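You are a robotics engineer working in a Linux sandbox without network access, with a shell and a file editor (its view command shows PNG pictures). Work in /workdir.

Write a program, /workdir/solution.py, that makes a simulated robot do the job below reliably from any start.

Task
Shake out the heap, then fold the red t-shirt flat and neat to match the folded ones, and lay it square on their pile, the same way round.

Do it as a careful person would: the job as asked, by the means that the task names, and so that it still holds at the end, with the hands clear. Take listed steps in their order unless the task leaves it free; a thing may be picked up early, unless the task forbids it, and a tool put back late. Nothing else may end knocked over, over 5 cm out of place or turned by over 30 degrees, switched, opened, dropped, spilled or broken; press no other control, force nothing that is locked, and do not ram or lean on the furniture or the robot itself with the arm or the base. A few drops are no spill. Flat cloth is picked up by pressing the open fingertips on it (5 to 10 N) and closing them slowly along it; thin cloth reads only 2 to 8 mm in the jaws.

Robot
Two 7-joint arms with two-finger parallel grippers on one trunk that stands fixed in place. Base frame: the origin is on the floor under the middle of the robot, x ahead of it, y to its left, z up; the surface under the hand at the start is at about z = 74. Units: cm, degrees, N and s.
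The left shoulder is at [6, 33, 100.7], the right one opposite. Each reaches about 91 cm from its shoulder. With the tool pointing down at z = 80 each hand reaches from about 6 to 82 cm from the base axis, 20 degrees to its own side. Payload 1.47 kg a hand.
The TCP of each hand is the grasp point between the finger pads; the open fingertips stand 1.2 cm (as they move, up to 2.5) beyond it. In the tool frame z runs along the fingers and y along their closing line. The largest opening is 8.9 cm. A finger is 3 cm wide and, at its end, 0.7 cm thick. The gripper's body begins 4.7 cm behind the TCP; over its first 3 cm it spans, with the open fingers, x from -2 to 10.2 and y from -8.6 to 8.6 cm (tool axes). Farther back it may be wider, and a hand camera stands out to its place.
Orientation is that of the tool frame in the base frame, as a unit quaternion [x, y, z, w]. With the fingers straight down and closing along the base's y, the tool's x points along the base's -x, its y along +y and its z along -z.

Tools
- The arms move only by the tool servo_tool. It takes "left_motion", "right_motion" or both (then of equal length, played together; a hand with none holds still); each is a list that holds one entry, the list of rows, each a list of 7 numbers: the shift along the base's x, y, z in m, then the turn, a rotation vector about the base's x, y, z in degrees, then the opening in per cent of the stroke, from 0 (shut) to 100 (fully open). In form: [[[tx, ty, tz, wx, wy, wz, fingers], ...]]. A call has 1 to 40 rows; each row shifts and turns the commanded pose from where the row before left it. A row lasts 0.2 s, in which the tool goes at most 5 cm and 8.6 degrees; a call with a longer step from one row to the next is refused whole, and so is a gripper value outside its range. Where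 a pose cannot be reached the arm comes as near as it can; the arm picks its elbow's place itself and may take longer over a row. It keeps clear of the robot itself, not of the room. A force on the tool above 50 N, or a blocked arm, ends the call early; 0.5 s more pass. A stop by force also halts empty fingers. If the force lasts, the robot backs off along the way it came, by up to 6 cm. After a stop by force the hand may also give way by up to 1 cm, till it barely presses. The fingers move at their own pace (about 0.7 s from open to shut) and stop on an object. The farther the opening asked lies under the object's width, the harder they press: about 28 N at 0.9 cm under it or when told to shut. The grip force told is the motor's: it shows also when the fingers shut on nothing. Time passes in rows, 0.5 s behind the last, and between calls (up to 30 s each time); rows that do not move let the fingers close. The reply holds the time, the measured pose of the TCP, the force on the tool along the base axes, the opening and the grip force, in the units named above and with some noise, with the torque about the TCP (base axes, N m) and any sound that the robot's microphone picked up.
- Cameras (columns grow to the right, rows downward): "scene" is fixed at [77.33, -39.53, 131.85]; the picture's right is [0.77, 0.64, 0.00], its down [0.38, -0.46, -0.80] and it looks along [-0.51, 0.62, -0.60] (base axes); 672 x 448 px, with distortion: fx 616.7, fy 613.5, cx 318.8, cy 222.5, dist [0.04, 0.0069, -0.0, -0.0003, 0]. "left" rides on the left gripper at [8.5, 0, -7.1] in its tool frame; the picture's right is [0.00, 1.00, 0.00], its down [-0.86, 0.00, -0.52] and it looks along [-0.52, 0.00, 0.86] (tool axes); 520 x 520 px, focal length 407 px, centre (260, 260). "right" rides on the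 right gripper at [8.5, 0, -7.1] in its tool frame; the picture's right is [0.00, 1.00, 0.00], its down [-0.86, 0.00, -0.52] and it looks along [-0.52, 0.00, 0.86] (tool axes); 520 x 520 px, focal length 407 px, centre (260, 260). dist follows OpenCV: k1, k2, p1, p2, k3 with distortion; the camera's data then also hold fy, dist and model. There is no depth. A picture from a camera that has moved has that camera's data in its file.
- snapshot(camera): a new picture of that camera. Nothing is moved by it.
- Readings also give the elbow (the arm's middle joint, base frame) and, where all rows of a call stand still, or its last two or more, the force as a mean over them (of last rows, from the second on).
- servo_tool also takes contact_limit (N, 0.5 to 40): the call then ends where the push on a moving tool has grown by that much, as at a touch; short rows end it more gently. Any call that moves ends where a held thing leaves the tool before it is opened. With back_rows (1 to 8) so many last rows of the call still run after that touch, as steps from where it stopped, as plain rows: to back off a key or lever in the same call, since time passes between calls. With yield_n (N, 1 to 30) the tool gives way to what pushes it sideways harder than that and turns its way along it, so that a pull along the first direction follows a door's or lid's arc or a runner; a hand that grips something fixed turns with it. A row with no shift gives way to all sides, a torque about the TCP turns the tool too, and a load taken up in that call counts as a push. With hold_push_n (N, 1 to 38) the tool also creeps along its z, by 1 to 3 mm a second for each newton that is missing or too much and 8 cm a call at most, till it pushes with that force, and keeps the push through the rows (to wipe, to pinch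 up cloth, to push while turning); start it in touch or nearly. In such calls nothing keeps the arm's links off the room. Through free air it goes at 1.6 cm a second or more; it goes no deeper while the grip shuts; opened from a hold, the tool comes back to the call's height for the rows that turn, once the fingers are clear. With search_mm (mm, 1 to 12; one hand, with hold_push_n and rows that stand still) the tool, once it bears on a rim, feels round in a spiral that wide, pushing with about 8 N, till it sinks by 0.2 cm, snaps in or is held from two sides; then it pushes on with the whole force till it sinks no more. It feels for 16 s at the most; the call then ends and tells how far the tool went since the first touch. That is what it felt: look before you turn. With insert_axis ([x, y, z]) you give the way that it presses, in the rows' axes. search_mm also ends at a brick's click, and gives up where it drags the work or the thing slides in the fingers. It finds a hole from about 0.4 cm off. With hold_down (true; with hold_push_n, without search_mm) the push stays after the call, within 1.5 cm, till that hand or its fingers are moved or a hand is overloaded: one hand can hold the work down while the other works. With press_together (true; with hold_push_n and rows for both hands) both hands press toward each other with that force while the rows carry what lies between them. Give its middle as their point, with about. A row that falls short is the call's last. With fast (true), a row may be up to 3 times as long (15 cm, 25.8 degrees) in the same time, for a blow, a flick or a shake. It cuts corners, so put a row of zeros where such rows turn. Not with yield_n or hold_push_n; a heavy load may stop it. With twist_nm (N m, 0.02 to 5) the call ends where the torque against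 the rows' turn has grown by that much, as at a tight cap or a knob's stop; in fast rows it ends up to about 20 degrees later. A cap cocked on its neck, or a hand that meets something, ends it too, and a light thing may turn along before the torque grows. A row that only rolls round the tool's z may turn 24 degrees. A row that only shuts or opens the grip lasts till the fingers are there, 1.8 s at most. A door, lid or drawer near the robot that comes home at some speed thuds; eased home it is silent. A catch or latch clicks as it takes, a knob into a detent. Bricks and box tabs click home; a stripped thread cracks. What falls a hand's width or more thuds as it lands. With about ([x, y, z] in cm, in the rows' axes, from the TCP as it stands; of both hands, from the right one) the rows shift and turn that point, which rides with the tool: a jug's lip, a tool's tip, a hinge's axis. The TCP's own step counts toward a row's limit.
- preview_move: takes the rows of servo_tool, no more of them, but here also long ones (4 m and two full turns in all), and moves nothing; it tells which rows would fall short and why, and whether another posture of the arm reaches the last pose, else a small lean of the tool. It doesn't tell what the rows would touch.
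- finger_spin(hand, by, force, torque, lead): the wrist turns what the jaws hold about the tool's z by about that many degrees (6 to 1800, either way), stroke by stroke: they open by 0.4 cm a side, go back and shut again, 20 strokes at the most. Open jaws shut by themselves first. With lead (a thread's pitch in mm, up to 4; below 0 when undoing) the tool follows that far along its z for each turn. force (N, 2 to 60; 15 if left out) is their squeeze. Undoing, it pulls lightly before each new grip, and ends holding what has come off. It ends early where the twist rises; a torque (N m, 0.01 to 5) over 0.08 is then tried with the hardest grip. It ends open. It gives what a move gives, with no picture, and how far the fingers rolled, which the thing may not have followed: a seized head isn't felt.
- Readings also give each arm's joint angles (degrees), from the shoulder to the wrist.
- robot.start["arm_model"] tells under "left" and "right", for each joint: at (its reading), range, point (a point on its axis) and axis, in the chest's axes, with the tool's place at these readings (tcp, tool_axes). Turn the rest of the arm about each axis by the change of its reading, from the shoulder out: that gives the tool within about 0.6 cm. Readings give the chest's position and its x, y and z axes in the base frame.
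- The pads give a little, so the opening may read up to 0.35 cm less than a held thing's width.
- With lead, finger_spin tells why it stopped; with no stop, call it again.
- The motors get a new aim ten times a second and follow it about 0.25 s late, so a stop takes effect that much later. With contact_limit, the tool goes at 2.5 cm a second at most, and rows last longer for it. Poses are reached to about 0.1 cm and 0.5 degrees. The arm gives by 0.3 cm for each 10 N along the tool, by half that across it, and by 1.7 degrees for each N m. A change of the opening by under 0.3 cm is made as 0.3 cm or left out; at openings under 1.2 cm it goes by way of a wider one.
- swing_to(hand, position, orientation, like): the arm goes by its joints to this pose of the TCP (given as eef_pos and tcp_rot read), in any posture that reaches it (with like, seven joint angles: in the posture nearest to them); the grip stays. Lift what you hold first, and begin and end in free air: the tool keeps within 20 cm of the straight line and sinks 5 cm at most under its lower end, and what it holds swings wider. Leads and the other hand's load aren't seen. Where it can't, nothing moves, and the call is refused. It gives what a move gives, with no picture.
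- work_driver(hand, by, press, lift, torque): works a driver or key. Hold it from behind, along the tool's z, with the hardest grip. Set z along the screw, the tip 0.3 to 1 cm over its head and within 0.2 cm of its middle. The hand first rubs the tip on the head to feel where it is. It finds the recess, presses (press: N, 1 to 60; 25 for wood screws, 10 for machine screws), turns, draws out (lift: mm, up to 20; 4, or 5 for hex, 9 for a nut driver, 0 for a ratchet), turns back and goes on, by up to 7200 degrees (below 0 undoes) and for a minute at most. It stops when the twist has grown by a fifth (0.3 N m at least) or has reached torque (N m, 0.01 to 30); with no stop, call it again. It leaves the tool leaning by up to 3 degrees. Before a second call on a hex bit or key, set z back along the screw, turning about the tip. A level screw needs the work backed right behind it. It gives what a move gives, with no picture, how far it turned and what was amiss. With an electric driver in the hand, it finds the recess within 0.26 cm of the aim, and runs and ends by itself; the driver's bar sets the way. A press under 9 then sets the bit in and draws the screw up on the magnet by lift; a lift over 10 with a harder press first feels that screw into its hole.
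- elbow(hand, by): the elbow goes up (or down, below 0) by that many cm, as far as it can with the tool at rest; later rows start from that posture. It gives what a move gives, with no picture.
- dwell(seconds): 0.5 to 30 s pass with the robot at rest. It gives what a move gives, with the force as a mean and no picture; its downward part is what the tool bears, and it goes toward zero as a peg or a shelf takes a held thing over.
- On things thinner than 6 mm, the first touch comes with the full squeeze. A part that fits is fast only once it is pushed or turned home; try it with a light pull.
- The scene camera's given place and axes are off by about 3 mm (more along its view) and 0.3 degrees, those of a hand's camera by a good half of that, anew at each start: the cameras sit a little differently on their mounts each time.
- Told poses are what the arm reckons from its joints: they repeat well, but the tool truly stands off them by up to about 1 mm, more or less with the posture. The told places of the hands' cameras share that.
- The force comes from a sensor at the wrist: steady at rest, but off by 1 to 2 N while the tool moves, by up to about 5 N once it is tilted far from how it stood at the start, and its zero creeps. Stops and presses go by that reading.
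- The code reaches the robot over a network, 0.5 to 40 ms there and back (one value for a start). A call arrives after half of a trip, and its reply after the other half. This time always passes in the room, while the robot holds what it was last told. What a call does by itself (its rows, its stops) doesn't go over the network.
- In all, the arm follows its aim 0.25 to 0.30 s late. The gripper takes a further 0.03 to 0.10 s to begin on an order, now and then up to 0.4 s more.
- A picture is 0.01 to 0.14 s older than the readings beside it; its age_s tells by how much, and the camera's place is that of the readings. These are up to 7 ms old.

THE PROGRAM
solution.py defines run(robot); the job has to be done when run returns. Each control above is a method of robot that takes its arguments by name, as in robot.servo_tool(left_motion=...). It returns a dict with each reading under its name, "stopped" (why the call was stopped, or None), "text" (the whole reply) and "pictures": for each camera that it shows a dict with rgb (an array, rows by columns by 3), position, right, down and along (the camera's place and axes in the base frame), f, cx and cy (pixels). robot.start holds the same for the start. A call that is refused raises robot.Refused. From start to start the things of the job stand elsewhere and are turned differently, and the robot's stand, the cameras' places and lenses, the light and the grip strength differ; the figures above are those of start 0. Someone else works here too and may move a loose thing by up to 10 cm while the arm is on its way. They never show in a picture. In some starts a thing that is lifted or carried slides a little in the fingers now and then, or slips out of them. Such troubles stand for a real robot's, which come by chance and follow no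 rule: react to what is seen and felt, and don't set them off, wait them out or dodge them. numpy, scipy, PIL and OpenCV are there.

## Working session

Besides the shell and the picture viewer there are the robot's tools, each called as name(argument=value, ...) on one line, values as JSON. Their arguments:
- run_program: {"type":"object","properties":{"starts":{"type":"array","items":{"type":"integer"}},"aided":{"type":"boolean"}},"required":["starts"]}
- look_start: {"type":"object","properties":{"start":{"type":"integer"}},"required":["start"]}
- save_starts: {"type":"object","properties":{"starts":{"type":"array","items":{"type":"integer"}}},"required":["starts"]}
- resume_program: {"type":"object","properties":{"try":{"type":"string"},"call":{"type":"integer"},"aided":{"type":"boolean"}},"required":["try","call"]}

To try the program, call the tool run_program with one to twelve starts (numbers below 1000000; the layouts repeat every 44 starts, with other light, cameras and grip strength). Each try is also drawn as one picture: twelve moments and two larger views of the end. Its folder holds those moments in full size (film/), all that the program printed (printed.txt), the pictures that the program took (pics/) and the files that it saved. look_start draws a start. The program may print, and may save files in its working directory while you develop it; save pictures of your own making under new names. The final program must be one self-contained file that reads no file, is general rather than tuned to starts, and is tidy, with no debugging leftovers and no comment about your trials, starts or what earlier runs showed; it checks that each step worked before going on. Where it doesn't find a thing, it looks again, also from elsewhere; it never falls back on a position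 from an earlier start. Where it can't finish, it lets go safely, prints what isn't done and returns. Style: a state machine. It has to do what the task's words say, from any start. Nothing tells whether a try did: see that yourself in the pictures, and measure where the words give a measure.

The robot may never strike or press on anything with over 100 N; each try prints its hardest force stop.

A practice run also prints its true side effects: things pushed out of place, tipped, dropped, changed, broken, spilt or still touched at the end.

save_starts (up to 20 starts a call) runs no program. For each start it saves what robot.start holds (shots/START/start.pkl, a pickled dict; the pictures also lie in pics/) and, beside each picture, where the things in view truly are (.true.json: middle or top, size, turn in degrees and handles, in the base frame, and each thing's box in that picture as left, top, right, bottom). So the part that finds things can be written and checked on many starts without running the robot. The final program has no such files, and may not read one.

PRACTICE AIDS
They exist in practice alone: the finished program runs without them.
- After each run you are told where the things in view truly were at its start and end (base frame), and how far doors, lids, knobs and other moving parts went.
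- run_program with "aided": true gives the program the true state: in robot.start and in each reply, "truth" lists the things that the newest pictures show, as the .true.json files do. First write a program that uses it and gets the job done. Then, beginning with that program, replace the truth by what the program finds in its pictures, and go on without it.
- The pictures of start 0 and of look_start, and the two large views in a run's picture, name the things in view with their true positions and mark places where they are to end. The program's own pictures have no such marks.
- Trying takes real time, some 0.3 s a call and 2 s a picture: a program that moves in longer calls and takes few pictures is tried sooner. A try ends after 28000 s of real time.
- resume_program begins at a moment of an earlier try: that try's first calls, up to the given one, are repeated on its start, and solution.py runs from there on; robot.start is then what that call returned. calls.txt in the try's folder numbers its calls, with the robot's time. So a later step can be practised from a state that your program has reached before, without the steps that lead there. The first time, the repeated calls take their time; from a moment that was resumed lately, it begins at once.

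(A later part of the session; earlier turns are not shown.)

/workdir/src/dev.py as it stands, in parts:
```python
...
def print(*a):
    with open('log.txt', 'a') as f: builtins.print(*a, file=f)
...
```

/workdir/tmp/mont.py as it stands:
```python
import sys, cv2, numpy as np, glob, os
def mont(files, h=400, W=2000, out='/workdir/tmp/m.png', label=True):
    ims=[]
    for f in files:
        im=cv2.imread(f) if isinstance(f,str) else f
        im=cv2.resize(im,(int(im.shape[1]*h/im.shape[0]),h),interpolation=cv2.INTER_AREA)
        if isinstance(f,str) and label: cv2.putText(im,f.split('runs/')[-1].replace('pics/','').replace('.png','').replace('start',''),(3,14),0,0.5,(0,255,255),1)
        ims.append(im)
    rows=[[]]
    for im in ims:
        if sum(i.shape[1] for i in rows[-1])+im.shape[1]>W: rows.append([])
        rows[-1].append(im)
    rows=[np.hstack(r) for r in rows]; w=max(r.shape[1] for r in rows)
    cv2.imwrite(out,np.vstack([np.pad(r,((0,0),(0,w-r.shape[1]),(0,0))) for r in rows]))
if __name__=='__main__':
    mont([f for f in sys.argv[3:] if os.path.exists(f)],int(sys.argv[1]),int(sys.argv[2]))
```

```bash
cd /workdir && cat > tmp/pushlog.py <<'E'
import re,glob,sys
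for d in sorted(glob.glob(f'/workdir/runs/{sys.argv[1]}_start*')):
    L=[l.rstrip() for l in open(d+'/log.txt') if 'TEXT' not in l]
    print(d)
    for i,l in enumerate(L):
        if l.startswith('push'):
            f=lambda s: re.sub(r' j\[.*','',s).strip()
            at=next((x for x in L[i:] if x.startswith('  at')),'')
            print('  ',l[5:],'|',at.split('goal')[0].strip(),'|',f(L[i-5]),'|',f(L[i-3]))
E
python3 tmp/pushlog.py 016; python3 - <<'E'
import pickle
s=pickle.load(open('/workdir/shots/0/start.pkl','rb'))
for j in s['arm_model']['right']['joints'] if 'joints' in s['arm_model']['right'] else []: print(j['range'])
print(s['arm_model']['right'].keys())
E
cat tmp/t9.py
```

```text
/workdir/runs/016_start0
   ('right', 25) 90.0 [ -4.  -15.6] -> [ 62.2 -39. ] -33 | at [ 61.9 -41.3] -32 | r [ 47.  -69.3  76.2] F[0.  0.4 0.5] w8.87 | r [ 50.2 -51.1  77. ] F[-2.8 -7.7 13.5] w9.08
   ('left', 25) 0.0 [-19.4   0. ] -> [ 62.  -38.3] -32 | at [ 62.5 -40. ] -32 | l [ 33.7 -20.6  76.1] F[ 0.   0.1 -0.1] w8.87 | l [ 45.  -28.   77.2] F[-6.5  4.1 12.8] w9.15
   ('right', 0) -90.0 [-0.  15.6] -> [ 58.3 -46.8] -32 | at [ 57.  -48.4] -33 | r [ 72.5 -23.7  75.9] F[ 0.1 -0.5 -0.6] w8.87 | r [ 66.5 -33.4  75.9] F[1.7 2.4 1.1] w8.87
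   ('right', 25) 90.0 [  4.  -15.6] -> [ 59.  -44.9] -28 | at [ 57.4 -46.3] -26 | r [ 49.7 -67.   76.1] F[ 0.4  0.9 -0.4] w8.87 | r [ 55.  -61.2  76.4] F[-1.3 -1.8  2.7] w8.87
   ('right', 25) -90.0 [-6.  15.6] -> [ 55.6 -50.9] -17 | at [ 54.5 -50.2] -26 | r [ 60.5 -26.   76.2] F[ 0.4 -0.6 -0.1] w8.87 | r [ 55.  -33.3  76.7] F[2.6 4.9 7.7] w8.98
/workdir/runs/016_start1
   ('right', 0) 90.0 [ -6.  -15.6] -> [ 64.8 -38.4] -35 | at [ 64.9 -38.3] -33 | r [ 51.8 -73.9  75.7] F[-0.5  0.1  0. ] w8.88 | r [ 50.7 -48.1  75.9] F[-6.1 -4.1  3.4] w8.93
   ('left', 25) 0.0 [-19.4   0. ] -> [ 63.  -42.5] -33 | at [ 61.9 -40.4] -28 | l [ 28.3 -19.9  76.1] F[-0.1  0.2  0.2] w8.88 | l [ 46.4 -31.6  76.5] F[-3.7  2.9  5.6] w8.96
   ('right', 25) 90.0 [  4.  -15.6] -> [ 63.3 -37.7] -24 | at [ 62.4 -38.4] -24 | r [ 56.4 -59.6  76.2] F[-0.6  0.6 -0.1] w8.83 | r [ 60.  -54.6  76.5] F[-6.8 -5.3  4.1] w8.93
   ('right', 0) -90.0 [-4.  15.6] -> [ 58.4 -55.9] -3 | at [ 59.4 -56.3] -1 | r [ 66.3 -19.2  75.9] F[-0.5 -0.1 -0.1] w8.83 | r [ 55.1 -40.1  75.9] F[-0.1  2.3  1.2] w8.88
/workdir/runs/016_start2
   ('right', 25) 90.0 [ -8.  -15.6] -> [ 57.6 -34.8] -35 | at [ 57.6 -37.2] -32 | r [ 44.1 -67.   76. ] F[-0.5 -0.2  0.1] w8.87 | r [ 42.  -44.3  77.3] F[ -3.8 -11.6  22.9] w9.08
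   ('left', 25) 0.0 [-19.4  -2. ] -> [ 55.2 -37.6] -26 | at [ 56.1 -38.3] -23 | l [ 25.6 -21.9  76.2] F[0.3 0.3 0.1] w8.87 | l [ 36.1 -30.9  77.3] F[-7.9  6.2 15.9] w9.08
   ('right', 25) -90.0 [-6.  15.6] -> [ 53.6 -48. ] -6 | at [ 54.7 -49.2] -4 | r [ 58.4 -17.9  76.3] F[0.  0.8 0.9] w8.87 | r [ 49.8 -30.6  77.1] F[ 4.5  8.4 13.2] w9.01
/workdir/runs/016_start23
   ('right', 25) -90.0 [ 8.  15.6] -> [ 56.4 -45.7] 6 | at [ 56.4 -45. ] 7 | r [ 55.9 -18.7  76.1] F[ 0.   0.3 -0.4] w8.88 | r [ 62.7 -28.5  76.7] F[-3.7  5.3  9.3] w8.92
   ('right', 25) 90.0 [-10.  -15.6] -> [ 59.7 -31.7] -34 | at [ 59.8 -32. ] -29 | r [ 48.7 -65.6  76.1] F[0.3 0.1 0.8] w8.88 | r [ 42.5 -39.9  76.8] F[-1.4 -6.9 13.5] w9.12
   ('right', 25) 90.0 [  8.  -15.6] -> [ 55.6 -28.4] -18 | at [ 55.2 -29.7] -16 | r [ 51.  -53.9  76.2] F[ 0.3 -0.2  0.2] w8.88 | r [ 58.2 -46.4  76.6] F[-5.4 -3.9  9.6] w9.0
   ('right', 25) -90.0 [-10.   15.6] -> [ 55.5 -41.6] 19 | at [ 57.1 -42.3] 22 | r [50.9 -8.1 76.2] F[ 0.4  0.3 -0.4] w8.88 | r [ 41.3 -28.8  77.1] F[ 0.5 10.8 17.8] w9.0
   ('right', 0) 90.0 [ -2.  -15.6] -> [ 56.  -39.5] 21 | at [ 56.2 -40.8] 21 | r [ 62.5 -60.7  75.8] F[0.3 0.  0. ] w8.88 | r [ 59.6 -54.9  76. ] F[ 1.5 -2.   0.4] w8.88
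/workdir/runs/016_start30
   ('right', 0) 90.0 [ -6.  -15.6] -> [ 65.9 -34.6] -35 | at [ 66.5 -34.6] -34 | r [ 56.3 -77.   75.8] F[ 0.2  0.5 -0.3] w8.88 | r [ 51.9 -43.8  76. ] F[-0.4 -0.9  0.7] w8.88
   ('right', 25) 0.0 [-19.4   2. ] -> [ 66.2 -39. ] -40 | at [ 67.  -39.1] -39 | r [ 40.  -18.1  76.2] F[ 0.6  0.3 -0.3] w8.88 | r [ 52.2 -24.1  77. ] F[-10.5   5.7  18.9] w9.17
   ('right', 0) -90.0 [-10.   15.6] -> [ 65.8 -40.7] -33 | at [ 65.9 -41.1] -32 | r [ 71.  -18.   75.8] F[ 0.8  0.5 -0.3] w8.88 | r [ 65.9 -22.1  76. ] F[2.  2.1 0.8] w8.88
   ('right', 0) -90.0 [-4.  15.6] -> [ 61.5 -50.1] -20 | at [ 59.2 -49.9] -19 | r [ 72.7 -22.8  76. ] F[0.6 0.5 0. ] w8.88 | r [ 63.1 -34.   76. ] F[1.1 2.3 0.6] w8.88
   ('right', 25) -90.0 [-10.   15.6] -> [ 58.2 -57.7] 4 | at [ 62.7 -57.5] 2 | r [ 56.1 -28.1  76.2] F[ 0.8  0.3 -0.1] w8.88 | r [ 47.8 -41.5  77.2] F[ 4.2 10.5 16.6] w8.92
/workdir/runs/016_start37
   ('right', 0) 90.0 [  4.  -15.6] -> [ 50.7 -49.6] 13 | at [ 50.3 -49.7] 16 | r [ 56.2 -78.5  75.6] F[ 0.1 -0.2 -0.6] w8.84 | r [ 58.1 -63.9  75.9] F[ 1.7 -1.8  0.5] w8.88
   ('right', 25) 90.0 [-10.  -15.6] -> [ 53.5 -32.6] -37 | at [ 53.7 -32.8] -29 | r [ 45.9 -71.2  76.2] F[ 0.4 -0.5 -1. ] w8.84 | r [ 36.2 -40.9  77.4] F[0.6 0.  3.8] w8.92
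   ('left', 25) 0.0 [-19.4   4. ] -> [ 59.7 -41.4] -45 | at [ 57.4 -44.2] 127 | l [ 30.  -18.2  76.3] F[0.1 0.4 0.2] w8.88 | l [ 48.4 -24.3  76.2] F[-0.9  2.   0.6] w8.88
   ('right', 0) 90.0 [ -2.  -15.6] -> [ 32.8 -57.4] 110 | at [ 32.6 -54.8] -89 | r [ 73.9 -34.3  75.8] F[ 0.3 -0.4 -0.6] w8.84 | r [ 48.3 -53.9  75.9] F[3.8 0.1 1. ] w8.88
   ('right', 25) 90.0 [  6.  -15.6] -> [ 57.1 -43.1] -40 | at [ 47.1 -49.8] -47 | r [ 13.1 -61.3  76.2] F[ 0.5 -0.6 -0.6] w8.84 | r [ 38.  -63.6  76.9] F[-0.1 -2.4  2.4] w8.88
   ('right', 25) 90.0 [  6.  -15.6] -> [ 55.  -38.4] -23 | at [ 57.2 -42. ] 160 | r [ 36.8 -67.6  76.2] F[ 0.5 -0.4 -0.4] w8.84 | r [ 54.2 -56.6  77.3] F[-8.7 -8.  18.8] w9.16
   ('right', 0) 90.0 [ -6.  -15.6] -> [ 38.1 -61.3] 111 | at [ 36.8 -59.9] 102 | r [ 69.3 -26.1  75.9] F[ 0.6 -0.4 -0.7] w8.84 | r [ 54.9 -61.4  76. ] F[ 2.3  0.3 -0.2] w8.84
   ('right', 25) 90.0 [  2.  -15.6] -> [ 32.9 -60.8] 104 | at [ 33.3 -62.4] -80 | r [ 55.6 -53.8  76.2] F[ 0.3 -0.1 -0.9] w8.84 | r [ 48.4 -54.8  76.6] F[ 5.2 -0.4  3.3] w8.96
/workdir/runs/016_start6
   ('right', 25) -90.0 [ 8.  15.6] -> [ 42.3 -46.1] -10 | at [ 42.6 -45.4] -9 | r [ 50.2 -21.3  76.2] F[ 0.6  0.6 -0.1] w8.85 | r [ 53.  -31.5  76.6] F[-1.6  6.2  8.2] w8.97
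   ('right', 25) 90.0 [ -6.  -15.6] -> [ 47.7 -32.5] -34 | at [ 47.4 -34.1] -31 | r [ 33.6 -63.7  76.1] F[-0.5 -1.3 -1.2] w8.85 | r [ 34.1 -43.5  77.2] F[ -3.2 -13.6  20.4] w9.0
   ('right', 25) -90.0 [-6.  15.6] -> [ 42.8 -49.3] -3 | at [ 45.3 -50.2] -2 | r [ 52.2 -14.2  76.2] F[ 0.4  1.1 -0.1] w8.88 | r [ 38.5 -32.1  77.4] F[ 6.4 13.3 21.2] w9.03
/workdir/runs/016_start9
   ('right', 25) 90.0 [ -8.  -15.6] -> [ 65.4 -35.7] -36 | at [ 65.6 -37.6] -33 | r [ 53.2 -70.5  76.2] F[-0.2  0.5 -0.6] w8.88 | r [ 49.7 -45.   77.3] F[ -1.7 -10.   18.9] w9.04
dict_keys(['at', 'range', 'point', 'axis', 'slides', 'tcp', 'tool_axes'])
import sys; sys.path[:0]=['/workdir']
from solution import *
import builtins,glob,re
L=[(l[0],l[1],l[2],l[3],l[4]) for l in pickle.load(open('/workdir/tmp/layouts.pkl','rb'))]
for d in glob.glob('/workdir/runs/01[45]_start*'):
    t=open(d+'/log.txt').read(); m=re.search(r'pile \[ *(\S+) +(\S+?) *\] (\S+)',t); k=int(d.split('start')[1])
    near={18:30,22:25,25:30}.get(k) or float(re.search(r"near': (\S+),",t)[1])
    L.append((k,near,*map(float,m.groups())))
L.append((1,25,59,-55.2,-3)); L.sort(); pickle.dump(L,open('/workdir/tmp/all_layouts.pkl','wb'))
P=Pushes(); builtins.print(len(P.travel))
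t0=time.time()
for k,near,x,y,a in L:
    home=Frame((x,y),a); goal=Frame((max(near+24,47),-35),-35); pile=home; out=[]
    for loaded,g in ((False,goal),(True,home)):
        for _ in range(6):
            off,turn=np.linalg.norm(pile.origin-g.origin),abs(wrap(pile.angle-g.angle))
            if off<2 and turn<7: break
            push=P.best(pile,g,1.0,np.inf) if loaded else (P.best(pile,g,.15,g.origin[1]+2) if turn>=7 else None)
            if push: pile=push[-1][-1]; out.append(f"{push[0][0][0]}{push[0][1]}/{push[2]:.0f}")
            elif loaded or off<2: break
            else: out.append(f'drag{off:.0f}'); pile=Frame(g.origin,pile.angle)
        out.append(f'[{np.linalg.norm(pile.origin-g.origin):.1f},{wrap(pile.angle-g.angle):.0f}]')
    builtins.print(k,round(near),round(x),round(y),round(a),' '.join(out))
builtins.print(time.time()-t0)
```

```bash
cd /workdir && python3 - <<'E'
import pickle,numpy as np
s=pickle.load(open('/workdir/shots/0/start.pkl','rb'))
print(s['arm_model']['right']['range']); print(s['arm_model']['left']['range'])
L=pickle.load(open('/workdir/tmp/all_layouts.pkl','rb'))
print(len(L)); print([tuple(round(v) for v in l) for l in L])
E
grep -A60 "STATE fold_sides" runs/016_start9/log.txt | cut -c1-330 | head -40; cat src/kin.py
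```

```text
[[-175.0, 175.0], [-116.0, 118.0], [-175.0, 175.0], [-3.0, 181.0], [-175.0, 175.0], [-95.0, 178.0], [-175.0, 175.0]]
[[-175.0, 175.0], [-116.0, 118.0], [-175.0, 175.0], [-3.0, 181.0], [-175.0, 175.0], [-95.0, 178.0], [-175.0, 175.0]]
44
[(0, 30, 56, -51, -16), (1, 25, 59, -55, -3), (2, 20, 53, -48, -2), (3, 30, 53, -42, 2), (4, 30, 57, -50, 16), (5, 30, 55, -39, 17), (6, 20, 43, -41, 1), (7, 25, 52, -49, 11), (8, 25, 50, -47, 15), (9, 35, 61, -51, 2), (10, 35, 60, -39, -3), (11, 19, 51, -53, -7), (12, 25, 57, -48, -13), (13, 25, 50, -48, -9), (14, 35, 55, -56, 1), (15, 25, 56, -51, 17), (16, 29, 58, -57, 9), (17, 30, 59, -53, -3), (18, 30, 60, -52, 4), (19, 25, 58, -50, -4), (20, 25, 49, -54, 17), (21, 30, 62, -50, -10), (22, 25, 49, -56, 11), (23, 30, 55, -40, 21), (24, 30, 56, -50, 14), (25, 30, 54, -54, 2), (26, 30, 52, -41, 8), (27, 19, 48, -53, 5), (28, 30, 56, -57, 6), (29, 20, 51, -53, 16), (30, 35, 60, -57, 6), (31, 25, 46, -46, -1), (32, 29, 64, -46, 4), (33, 30, 64, -45, -4), (34, 35, 60, -34, -12), (35, 20, 51, -42, 9), (36, 35, 57, -46, -6), (37, 25, 52, -59, 0), (38, 25, 51, -46, 17), (39, 24, 52, -50, -1), (40, 25, 54, -47, -8), (41, 30, 55, -56, 3), (42, 25, 47, -39, 4), (43, 35, 56, -51, -2)]
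STATE fold_sides
#86 servo n=5  t=181.1 (+1.7, wall 1/1178) 
     l [ 51.5  25.8 133. ] F[-0.1  0.   0.1] w8.84 j[ 14 -22  -1  95  -9  68  13] e[  0  35 130]
     r [ 51.5 -12.3 133.1] F[-0.2 -0.3  1.3] w8.88 j[  5 -13  22  85 -14  71  29] e[  4 -31 130]
#87 snap left
#88 snap right
half [76.3 26.8] 7 0 line [-38.5  -1.3] sides [-29.6  20.2]
== half H [[66.3, 40.3, 74.3], [59.2, -4.4, 74.2]] S [[65.1, -2.6, 74.1], [57.2, 46.8, 74.2]] N [75.3, 26.6, 74.2] open 0.56 top 77.7
#89 swing n=0  t=183.2 (+2.1, wall 1/1180) 
     r [70.7 12.7 94.5] F[ 0.4 -0.3  0.8] w8.88 j[ 48  47 -12  70 -46  33  76] e[ 24 -15 117]
  stance right [72.4 12.8] 0 50
#90 swing n=0  t=184.6 (+1.4, wall 1/1181) STOP stopped (left hand): the force on the tool passed its limit at 50 N (the readings are from after the stop); the commanded pose is now the measured one
     l [ 49.   25.3 105.9] F[ 0.3 -0.1  1.5] w8.84 j[ 24 -17  -8 123 -14  64  29] e[  3  35 130]
     TEXT the right wrist leant on something, up to 10 N | stops so far: 1, the hardest at 50 N | stopped (left hand): the force on the tool passed its limit at 50 N (the readings are from after the stop); the commanded pose is now the measured one
  stance left [39.7 12.8] 0 10
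#91 servo n=9  t=185.9 (+1.3, wall 1/1183) 
     l [ 48.9  25.5 105.5] F[ 0.3 -0.2  0. ] w4.96 j[ 24 -17  -8 123 -14  65  30] e[  3  35 130]
     r [70.7 12.6 92.4] F[ 0.3 -0.4  0.9] w5.0 j[ 48  48 -13  71 -48  31  78] e[ 24 -15 116]
     TEXT left hand out of reach, approached as far as the arm can: row 1 (row 1: the arm would meet the other arm; short by 4.6 cm and 2.0 degrees) | stops so far: 1, the hardest at 50 N
SETBACK in fold_sides a move was cut short
#92 snap scene
#93 snap left
#94 snap right
==  H [[66.3, 40.3, 74.3], [59.2, -4.4, 74.2]] S [[65.1, -2.6, 74.1], [57.2, 46.8, 74.2]] N [75.3, 26.6, 74.2] open 0.56 top 77.7
import numpy as np, pickle
from scipy.spatial.transform import Rotation as Rot
D0 = Rot.from_quat([1, 0, 0, 0])
def aim(az=0., tilt=0., spin=0.):
    return Rot.from_euler('ZYZ', [az, -tilt, spin], degrees=True) * D0
class Arm:
    def __init__(s, m, chest=(0,0,100.7)):
        s.at=np.array(m['at']); s.lim=np.array(m['range']); s.P=np.array(m['point'])+chest
        s.A=np.array(m['axis']); s.A/=np.linalg.norm(s.A,axis=1)[:,None]
        s.tcp=np.array(m['tcp'])+chest; s.R=np.array(m['tool_axes']).T
    def fk(s,q):
        Rs=Rot.from_rotvec(s.A*np.radians(q-s.at)[:,None]).as_matrix()
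        R=np.eye(3); t=np.zeros(3); P=[];A=[]
        for i in range(7):
            P.append(R@s.P[i]+t); A.append(R@s.A[i])
            t=t+R@(s.P[i]-Rs[i]@s.P[i]); R=R@Rs[i]
        return R@s.tcp+t, R@s.R, np.array(P), np.array(A)
    def ik(s,p,R,q,rest=None,it=60):
        q=np.array(q,float); R=R.as_matrix()
        for k in range(it):
            c,M,P,A=s.fk(q)
            e=np.r_[p-c, 20*Rot.from_matrix(R@M.T).as_rotvec()]
            J=np.vstack([np.cross(A,c-P).T,20*A.T])
            Ji=J.T@np.linalg.inv(J@J.T+4*np.eye(6))
            d=Ji@e
            if rest is not None and k<it-12: d+=(np.eye(7)-Ji@J)@np.radians(rest-q)*.2
            d*=min(1,.3/max(np.abs(d).max(),1e-9))
            q=np.clip(q+np.degrees(d),s.lim[:,0]+3,s.lim[:,1]-3)
        return q,np.linalg.norm(e)
def arms():
    d=pickle.load(open('/workdir/shots/0/start.pkl','rb'))
    return {s:Arm(d['arm_model'][s]) for s in ('left','right')}
```

```bash
cd /workdir && sed -n '/STATE shake_out/,/STATE draw_pile/p' runs/016_start1/log.txt | grep -v TEXT | cut -c1-200
```

```text
STATE shake_out
#5 servo n=8  t=9.7 (+2.5, wall 3/12) 
     l [ 41.8  26.2 133. ] F[-0.1 -0.4 -0.2] w8.88 j[ 29 -38  -5 105 -19  75  23] e[ -6  40 127]
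     r [ 41.9 -11.8 132.9] F[ 0.1  0.6 -0.1] w8.88 j[-40 -45  38  95  27  80   5] e[ -6 -19 124]
#6 snap left
#7 snap right
== heap H [[56.7, -12.5, 74.3], [46.3, -15.1, 74.2]] S [[55.4, -0.7, 75.2], [54.2, -19.2, 74.1]] N [36.4, -10.1, 74.4] open 0.12 top 88.4
#8 swing n=0  t=12.9 (+3.2, wall 4/17) 
     r [52.7 -0.9 94. ] F[-0.3  0.2 -0.3] w8.88 j[ 34  20   1  96   0  65 -24] e[ 18 -25 127]
  stance right [52.7 -0.9] 59 0
#9 servo n=6  t=14.7 (+1.8, wall 8/25) 
     r [52.7 -0.9 77. ] F[0.  0.1 0.5] w6.0 j[ 33  34   2 105  -1  42 -24] e[ 23 -22 122]
#10 servo n=4 {'hold_push_n': 7.0, 'insert_axis': [0, 0, -1]} t=16.1 (+1.4, wall 17/42) 
     r [52.8 -0.8 76.3] F[-1.2 -0.5  6.8] w6.04 j[ 33  34   2 105  -2  41 -23] e[ 23 -21 122]
#11 servo n=5 {'hold_push_n': 7.0, 'insert_axis': [0, 0, -1]} t=23.7 (+7.6, wall 117/160) 
     r [52.9 -0.8 76.7] F[1.2 0.2 6.8] w0.72 j[ 33  34   2 105  -2  40 -23] e[ 23 -22 122]
#12 servo n=3  t=25.7 (+2.0, wall 31/191) 
     r [52.7 -0.8 90.1] F[-0.4  0.  -0.3] w0.72 j[ 32  22   3  99  -1  60 -24] e[ 19 -24 126]
#13 servo n=5  t=27.3 (+1.6, wall 18/209) 
     l [ 40.   46.2 135.1] F[0.2 0.2 0.1] w8.88 j[ 30 -52 -25 109 -24  69   2] e[-10  45 122]
#14 servo n=16  t=31.3 (+4.0, wall 52/261) 
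     r [ 46.8  -3.7 162. ] F[ 0.1  1.5 -1.8] w0.68 j[32 -9  3 65  2 37  4] e[  6 -32 130]
#15 servo n=7 {'fast': True} t=34.2 (+2.9, wall 36/297) 
     r [ 46.8  -3.8 162. ] F[ 0.1  1.3 -1.8] w0.68 j[33 -8  2 65  1 37  5] e[  7 -32 131]
#16 servo n=14  t=37.7 (+3.5, wall 41/338) 
     r [ 46.7 -37.8 116. ] F[ 0.1  0.5 -1. ] w0.68 j[ 25 -12 -27  97  -5  94 -32] e[  5 -36 130]
#17 servo n=9  t=40.1 (+2.4, wall 25/363) 
     l [ 40.8   6.3 122.1] F[-0.7  0.6  0.1] w8.88 j[ 26 -25  17 111 -17  68  46] e[ -2  35 129]
#18 snap left
== tail H [[40.1, -1.8, 74.4], [39.4, -16.9, 76.7]] S [[48.2, -37.2, 114.0], [45.7, -13.4, 74.1]] N [45.4, -41.1, 85.3] open 0.18 top 116.5
#19 swing n=0  t=42.7 (+2.6, wall 28/392) 
     l [38.6 -1.2 94.1] F[-0.1  0.1  0.2] w8.88 j[ 37   2   9 119   0  59 -40] e[ 10  29 130]
  stance left [38.6 -1.2] -87 0
#20 servo n=6  t=44.5 (+1.8, wall 18/410) 
     l [38.7 -1.2 77.1] F[-0.3  0.   1.4] w4.99 j[ 38  20   9 128  -6  33 -36] e[ 17  23 126]
#21 servo n=4 {'hold_push_n': 7.0, 'insert_axis': [0, 0, -1]} t=45.9 (+1.4, wall 17/427) 
     l [38.7 -1.2 76.8] F[ 0.2 -0.3  3.4] w4.99 j[ 37  20   9 128  -6  32 -36] e[ 18  23 126]
#22 servo n=4 {'hold_push_n': 7.0, 'insert_axis': [0, 0, -1]} t=47.3 (+1.4, wall 17/443) 
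     l [38.7 -1.2 76.7] F[-0.5  0.8  6.5] w5.04 j[ 37  20   9 128  -6  32 -37] e[ 18  23 126]
#23 servo n=5 {'hold_push_n': 7.0, 'insert_axis': [0, 0, -1]} t=54.7 (+7.4, wall 89/533) 
     l [38.7 -1.3 77. ] F[-0.4  0.1  6.9] w0.84 j[ 37  20   9 128  -6  32 -36] e[ 17  23 126]
#24 servo n=4  t=56.1 (+1.4, wall 24/556) 
     l [38.6 -1.1 91.5] F[ 0.   0.  -0.4] w0.79 j[ 35   4  11 121  -1  55 -40] e[ 11  28 130]
#25 servo n=13  t=60.3 (+4.2, wall 52/608) 
     l [ 50.7  40.1 131.9] F[-0.1 -1.4 -0.9] w0.76 j[  6  -6 -13  70  -2  95  -8] e[  8  34 130]
     r [ 50.7 -23.8 132.1] F[-0.3  1.8 -0.7] w0.72 j[ 27  -6 -14  69  -2  95  13] e[  8 -33 130]
#26 servo n=3 {'contact_limit': 3.5} t=62.3 (+2.0, wall 18/627) STOP stopped in row 2 (right hand): the force on the tool changed by as much as was asked; the commanded pose now lies on the row's line
     l [ 50.8  42.5 131.8] F[-0.6 -3.3 -0.5] w0.84 j[  4  -6 -15  69  -1  95 -12] e[  8  34 130]
     r [ 50.7 -26.3 132.1] F[-0.2  4.2 -0.7] w0.72 j[ 26  -7 -16  70  -1  95  10] e[  8 -34 130]
D span 68.9
#27 servo n=1  t=63.1 (+0.8, wall 6/633) 
     l [ 50.6  41.4 132.1] F[-0.5 -1.8 -0.8] w0.76 j[  5  -6 -14  70  -2  95  -9] e[  8  34 130]
     r [ 50.7 -24.8 132. ] F[-0.4  2.1 -0.1] w0.72 j[ 27  -6 -14  70  -2  95  12] e[  8 -33 130]
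#28 servo n=5 {'fast': True} t=65.2 (+2.1, wall 20/653) 
     l [ 50.7  41.3 132.1] F[-0.5 -1.5 -1.2] w0.76 j[  4  -6 -13  70  -2  95  -9] e[  8  34 130]
     r [ 50.8 -24.7 132.1] F[-0.3  2.4 -0.5] w0.72 j[ 24  -6 -12  70  -2  95  12] e[  8 -33 130]
#29 servo n=18  t=69.5 (+4.3, wall 49/702) 
     l [28.  41.2 80. ] F[ 0.7 -1.  -0.1] w0.76 j[ -4 -24 -19 170 -12  40 -12] e[ -2  34 129]
     r [ 28.  -24.7  79.9] F[ 0.1  1.4 -0.7] w0.72 j[ 27 -23  -8 170  -5  39  24] e[  0 -37 130]
#30 servo n=2  t=70.9 (+1.4, wall 14/717) 
     l [28.  41.2 80. ] F[-0.1  0.2  0.1] w4.51 j[ -4 -24 -19 170 -12  40 -12] e[ -2  34 129]
     r [ 28.1 -24.7  80. ] F[-0.4  0.2 -0.2] w4.51 j[ 27 -23  -8 170  -5  40  24] e[  0 -37 130]
#31 servo n=3  t=72.9 (+2.0, wall 15/732) 
     l [28.3 41.3 92. ] F[-0.1  0.  -0.1] w4.56 j[ -5 -42 -15 158 -10  69 -11] e[-10  33 126]
     r [ 28.3 -24.6  92. ] F[ 0.1  0.  -0.3] w4.51 j[ 28 -41  -7 158  -4  68  25] e[ -7 -41 126]
STATE spread
#32 servo n=10  t=75.7 (+2.8, wall 2/734) 
     l [ 41.8  26.3 132.9] F[-0.1  0.  -0.1] w8.83 j[  0 -38   8 106   0  73   8] e[ -8  32 127]
     r [ 41.8 -11.7 133. ] F[-0.5  1.1  0.5] w8.83 j[ 23 -25  14  95 -18  77  36] e[ -2 -35 129]
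#33 snap left
#34 snap right
D fit [ 49.6 -12.2] -46 87 print 25.25
== diag H [[29.8, 41.9, 75.3], [53.0, 15.3, 74.5]] S [[26.3, -28.5, 75.6], [63.7, 21.7, 74.1]] N [48.1, -11.5, 74.2] open 0.49 top 78.9
#35 swing n=0  t=79.0 (+3.3, wall 3/738) 
     l [58.6  6.6 94.1] F[0.1 0.1 0.1] w8.83 j[  25   24    2   89   -1   67 -109] e[ 21  26 125]
  stance left [58.6  6.6] -136 0
#36 swing n=0  t=81.6 (+2.6, wall 2/741) 
     r [ 30.4 -20.4  94.2] F[-0.2  0.2 -0.5] w8.83 j[-23 -53  42 153  34  75 -48] e[-12 -22 121]
  stance right [ 30.4 -20.4] 44 0
#37 servo n=6  t=83.4 (+1.8, wall 7/747) 
     l [58.6  6.6 77.1] F[ 0.   0.2 -0.1] w4.96 j[  25   37    2   99   -2   44 -108] e[ 26  24 121]
     r [ 30.4 -20.4  77.1] F[0.1 0.4 0.1] w4.96 j[-34 -25  73 165  48  33 -50] e[  0 -23 128]
#38 servo n=4 {'hold_push_n': 7.0, 'insert_axis': [0, 0, -1]} t=84.8 (+1.4, wall 18/765) 
     l [58.7  6.5 76.5] F[-1.6  1.   7.5] w5.04 j[  25   38    2   98   -2   44 -108] e[ 26  24 120]
     r [ 30.5 -20.4  76.7] F[-1.9 -0.4  7.5] w4.99 j[-35 -23  74 165  48  31 -50] e[  1 -23 128]
#39 servo n=5 {'hold_push_n': 7.0, 'insert_axis': [0, 0, -1]} t=92.2 (+7.4, wall 92/857) 
     l [58.7  6.5 76.7] F[-0.9  1.3  6.3] w0.32 j[  25   38    2   99   -2   44 -108] e[ 26  24 121]
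     r [ 30.6 -20.3  76.9] F[-0.9  0.4  7. ] w0.84 j[-35 -24  74 165  48  32 -50] e[  0 -23 128]
#40 servo n=2  t=93.7 (+1.5, wall 17/873) 
     l [58.6  6.6 85.3] F[-0.7  0.  -0.4] w0.32 j[  24   29    3   96   -2   54 -109] e[ 23  25 124]
     r [ 30.5 -20.4  85.7] F[ 0.   0.6 -0.3] w0.43 j[-22 -45  53 162  42  58 -49] e[-10 -22 123]
#41 servo n=16  t=98.3 (+4.6, wall 47/920) 
     l [ 41.9  26.3 146.1] F[ 0.  -0.1 -0.8] w0.32 j[ 16 -20  -2  66  -2  92 -78] e[  1  35 130]
     r [ 42.1  -9.8 146. ] F[-0.4  1.4 -1. ] w0.4 j[-24 -22  31  69  28  83 -72] e[  1 -28 130]
#42 servo n=1 {'contact_limit': 2.5} t=100.7 (+2.4, wall 17/937) STOP stopped in row 1 (left hand): the force on the tool changed by as much as was asked; the commanded pose now lies on the row's line
     l [ 41.9  29.6 146. ] F[-0.2 -1.9 -0.4] w0.32 j[ 16 -21  -7  67   0  92 -82] e[  1  35 130]
     r [ 42.1 -13.2 145.9] F[-0.6  3.5 -0.8] w0.4 j[-22 -23  24  71  31  85 -76] e[  0 -28 130]
S span 42.9
#43 servo n=1  t=102.3 (+1.6, wall 13/951) 
     l [ 42.   28.9 148. ] F[-0.1 -0.6 -0.7] w0.32 j[ 14 -23  -4  69  -5  86 -81] e[  0  35 130]
     r [ 41.9 -12.4 148.1] F[-0.6  2.2 -1. ] w0.4 j[-23 -23  26  68  29  83 -75] e[  0 -28 130]
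#44 servo n=7 {'fast': True} t=105.2 (+2.9, wall 35/986) 
     l [ 42.1  29.  148.1] F[ 0.1 -0.9 -0.6] w0.32 j[ 15 -23  -4  69  -5  86 -81] e[  0  35 130]
     r [ 41.9 -12.4 148.1] F[-0.7  2.3 -0.9] w0.4 j[-23 -23  26  68  29  83 -75] e[  0 -28 130]
#45 snap scene
==  H [[42.2, 25.0, 87.3], [47.7, -16.7, 96.2]] S [[40.7, -14.7, 138.2], [45.5, 35.1, 134.3]] N [47.4, 7.5, 148.6] open 0.11 top 152.2
#46 servo n=27  t=111.2 (+6.0, wall 63/1050) 
     l [70.8 28.9 78.2] F[ 0.1 -1.1  0.9] w0.32 j[  8  47  -6  79   5  54 -89] e[ 31  30 117]
     r [ 70.8 -12.3  78.3] F[-0.5  1.1  0.3] w0.4 j[ -3  60  37  65 -35  65 -57] e[ 34 -31 112]
#47 servo n=2  t=112.6 (+1.4, wall 16/1066) 
     l [70.8 28.9 78. ] F[ 0.2  0.2 -0.2] w4.44 j[  8  47  -6  79   5  54 -89] e[ 31  30 117]
     r [ 70.8 -12.5  78.1] F[-0.2  0.3 -0.2] w4.51 j[ -3  60  37  65 -35  65 -57] e[ 34 -32 112]
#48 servo n=3  t=114.7 (+2.1, wall 18/1084) 
     l [70.8 28.9 89.9] F[0.2 0.3 0. ] w4.44 j[  9  40  -8  72   5  68 -89] e[ 29  30 120]
     r [ 70.7 -12.5  90.1] F[-0.3  0.1 -0.1] w4.51 j[ -3  54  41  57 -33  79 -59] e[ 32 -31 115]
STATE fold_half
#49 servo n=12  t=118.5 (+3.8, wall 5/1089) 
     l [ 41.8  26.3 133.1] F[0.  0.  0.1] w8.88 j[  1 -38   8 106   0  72   8] e[ -8  32 127]
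     r [ 41.8 -11.7 133. ] F[-0.5  0.9  0.2] w8.88 j[-35 -43  38  95  23  79   8] e[ -6 -21 125]
#50 snap left
#51 snap right
S fit [79.2  8. ] 1 2 sides [-21.8  23.5] print 30.0
== flat H [[20.2, 24.5, 61.6], [23.8, -19.2, 71.2]] S [[63.3, -18.6, 75.4], [64.8, 36.3, 74.1]] N [77.3, 7.6, 74.2] open 0.77 top 78.0
#52 snap scene
==  H [[20.2, 24.5, 61.6], [23.8, -19.2, 71.2]] S [[63.3, -18.6, 75.4], [64.8, 36.3, 74.1]] N [77.3, 7.6, 74.2] open 0.77 top 78.0
#53 swing n=0  t=121.7 (+3.2, wall 4/1097) 
     r [ 44.3 -12.8  94.3] F[-0.3  0.4  0. ] w8.88 j[ 28  -5   0 127   0  58 -64] e[  8 -32 130]
  stance right [ 44.3 -12.8] 92 0
#54 swing n=0  t=124.2 (+2.5, wall 4/1101) 
     l [43.2 28.6 94.1] F[0.2 0.1 0.1] w8.88 j[ 17 -17  -9 138  -3  58 -79] e[  3  35 130]
  stance left [43.1 28.5] -88 0
#55 servo n=6  t=126.8 (+2.6, wall 18/1119) 
     l [43.1 28.4 77.3] F[0.  0.2 0.1] w4.96 j[ 17   5 -10 149   2  26 -83] e[ 14  32 129]
     r [ 44.2 -12.8  77.1] F[-0.6  0.1  0.4] w4.99 j[ 27  14   1 137  -1  29 -63] e[ 17 -27 128]
#56 servo n=4 {'hold_push_n': 7.0, 'insert_axis': [0, 0, -1]} t=128.2 (+1.4, wall 15/1134) 
     l [43.2 28.4 76.5] F[-1.3  1.9  9. ] w5.04 j[ 17   7  -9 149   3  24 -83] e[ 15  31 129]
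     r [ 44.3 -12.8  76.5] F[-2.4 -0.8  7. ] w5.04 j[ 27  15   1 137  -1  28 -63] e[ 17 -27 128]
#57 servo n=5 {'hold_push_n': 7.0, 'insert_axis': [0, 0, -1]} t=136.2 (+8.0, wall 50/1184) 
     l [43.2 28.4 76.7] F[-1.3  1.2  8.7] w0.43 j[ 16   6  -9 149   3  25 -84] e[ 14  31 129]
     r [ 44.4 -12.7  76.8] F[-0.3  0.8  6.7] w0.76 j[ 27  15   1 137   0  28 -64] e[ 17 -27 128]
#58 servo n=9  t=139.4 (+3.2, wall 20/1204) 
     l [ 52.9  29.1 115.7] F[ 0.  -0.2 -0.6] w0.43 j[ 14   1 -10  84   0  94 -84] e[ 12  32 130]
     r [ 54.1 -12.8 115.4] F[-0.4  0.6 -0.7] w0.36 j[ 22  13   1  69   0  98 -69] e[ 17 -28 128]
#59 servo n=4  t=141.6 (+2.2, wall 13/1217) 
     l [ 50.9  43.1 118. ] F[ 0.  -0.3 -0.7] w0.43 j[   5    1  -18   80    0   99 -103] e[ 12  34 130]
     r [ 50.8   1.3 118.1] F[-0.4  0.5 -0.8] w0.36 j[ 32  12   7  71  -2  86 -51] e[ 15 -27 128]
#60 servo n=1 {'contact_limit': 2.5} t=143.2 (+1.6, wall 8/1224) 
     l [ 50.8  45.6 117.9] F[ 0.  -2.  -0.6] w0.43 j[   3    2  -20   79    1   99 -106] e[ 12  34 130]
     r [ 50.8  -1.2 118.1] F[-0.6  2.3 -0.8] w0.36 j[ 30   8   6  76   0  85 -54] e[ 14 -28 129]
H span 46.3
#61 snap scene
==  H [[46.8, 38.6, 86.9], [48.7, -2.0, 93.4]] S [[49.2, -1.5, 87.4], [48.4, 48.6, 92.0]] N [51.2, 27.9, 79.3] open 0.09 top 117.2
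#62 servo n=6  t=145.2 (+2.0, wall 14/1239) 
     l [ 74.7  45.5 115. ] F[ 0.4 -1.2 -0.6] w0.4 j[   1   25  -16   67    8   60 -104] e[ 23  34 125]
     r [ 74.8  -1.  114.9] F[-0.4  2.  -1.3] w0.36 j[ 25  29   0  66   0  43 -65] e[ 23 -25 124]
#63 servo n=15  t=149.6 (+4.4, wall 30/1269) 
     l [28.7 45.4 77.6] F[ 0.8 -0.9  1. ] w0.43 j[  -6  -16  -32  169    8   28 -135] e[  2  35 130]
     r [28.7 -0.8 77.5] F[-0.5  1.2  0.5] w0.36 j[ 58   6   1 149 -64  24  29] e[ 10 -26 129]
#64 servo n=2  t=151.0 (+1.4, wall 7/1276) 
     l [28.7 45.4 77.6] F[-0.1 -0.1 -0.2] w3.52 j[  -6  -15  -32  169    8   28 -135] e[  2  35 130]
     r [28.7 -0.8 77.5] F[-0.6  0.7 -0.1] w3.44 j[ 58   6   1 149 -64  24  29] e[ 10 -26 129]
#65 servo n=3  t=152.2 (+1.2, wall 6/1282) 
     l [28.4 46.1 89.5] F[ 0.   0.2 -0.7] w3.52 j[ -16  -38  -24  160   -3   58 -123] e[ -8  31 127]
     r [27.4 -0.9 89.2] F[-0.7  0.5  0.3] w3.44 j[ 66 -16   0 151 -37  40   3] e[  5 -36 130]
STATE draw_pile
```

```bash
cd /workdir && python3 tmp/sheet.py 016 heap,tail,diag 420 1800 0 1 6; for k in 0 2 23 30 1 6 9 37; do echo $k $(grep -h -E "D span|S span" runs/016_start$k/log.txt) $(grep -h -m2 stance runs/016_start$k/log.txt) $(sed -n '/#14 servo/,+1p' runs/016_start$k/log.txt | tail -1 | cut -c1-60); done; python3 - <<'E'
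import json,glob,numpy as np
out=[]
for k in range(44):
    f=glob.glob(f'/workdir/shots/{k}/pics/*scene*.true.json')[0]
    t=[t for t in json.load(open(f))['things'] if 'work' in t['name']]
    if not t: out.append((k,None)); continue
    t=t[0]; d=np.array(t['neck'])-t['centre']
    out.append((k,round(np.degrees(np.arctan2(d[1],d[0]))),round(t['centre'][0]),round(t['centre'][1])))
print(out)
E
```

```text
0 D span 72.7 S span 42.0 stance right [ 45.4 -16.2] 55 0 stance left [53.6 4.3] -81 0 l [ 40. 50.8 134.9] F[ 0.2 -0.1 -0.7] w8.87 j[ 27 -50
2 D span 72.1 S span 42.9 stance right [ 35.6 -15.9] 56 0 stance left [54.9 0.6] -86 0 r [ 44. 0.8 162.1] F[-2.1 -1.2 -0.2] w0.68 j[30 -9
23 D span 70.7 S span 42.0 stance right [ 45.5 -16. ] 54 0 stance left [52.4 6.9] -72 0 l [ 40. 53.2 134.9] F[0.8 2.4 1.5] w8.88 j[ 29 -50 -3
30 D span 73.7 S span 42.9 stance right [ 50.6 -20.7] 56 0 stance left [59.5 -0.7] -97 0 l [ 40.1 45.9 135. ] F[-0.6 -0.2 -0.1] w8.88 j[ 24 -50
1 D span 68.9 S span 42.9 stance right [52.7 -0.9] 59 0 stance left [38.6 -1.2] -87 0 r [ 46.8 -3.7 162. ] F[ 0.1 1.5 -1.8] w0.68 j[32 -9
6 D span 71.3 S span 41.2 stance right [47.8 14. ] 53 0 stance left [35.2 13.3] -65 0 l [ 40.1 60.7 135.1] F[ 0.1 -0.3 0.4] w8.88 j[ 36 -49
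9 D span 69.3 S span 41.9 stance right [62.7 -1.1] 58 0 stance left [42.5 -0.2] -90 0 l [ 40. 45.7 134.9] F[-0.1 -0.4 0. ] w8.88 j[ 25 -51
37 D span 70.4 S span 42.0 stance right [52.5 -0.9] 61 0 stance left [40.2 0.1] -92 0 r [ 47. -4.2 162.1] F[ 0.3 0.4 -2.3] w0.68 j[33 -8
[(0, -16, 51, -4), (1, 164, 47, -13), (2, -16, 41, -4), (3, -16, 51, -4), (4, 164, 52, -13), (5, -16, 51, -4), (6, 164, 42, 2), (7, 164, 47, -8), (8, 164, 47, -13), (9, 164, 57, -13), (10, 164, 57, -3), (11, -16, 41, -4), (12, -16, 46, -4), (13, -16, 46, -4), (14, 164, 57, -8), (15, 164, 47, -13), (16, -16, 51, -4), (17, 164, 52, -13), (18, -16, 51, -4), (19, 164, 47, -13), (20, 164, 47, -13), (21, 164, 52, -13), (22, 164, 47, -13), (23, -16, 51, -4), (24, -16, 51, -4), (25, 164, 52, -13), (26, -16, 51, -4), (27, 164, 42, -13), (28, -16, 51, -4), (29, -16, 41, -9), (30, -16, 56, -9), (31, 164, 47, -8), (32, 164, 52, -8), (33, 164, 52, -8), (34, 164, 57, -3), (35, 164, 42, -8), (36, 164, 57, 2), (37, 164, 47, -13), (38, 164, 47, -13), (39, 164, 47, -8), (40, 164, 47, -13), (41, -16, 51, -4), (42, 164, 47, -3), (43, 164, 57, -13)]
```

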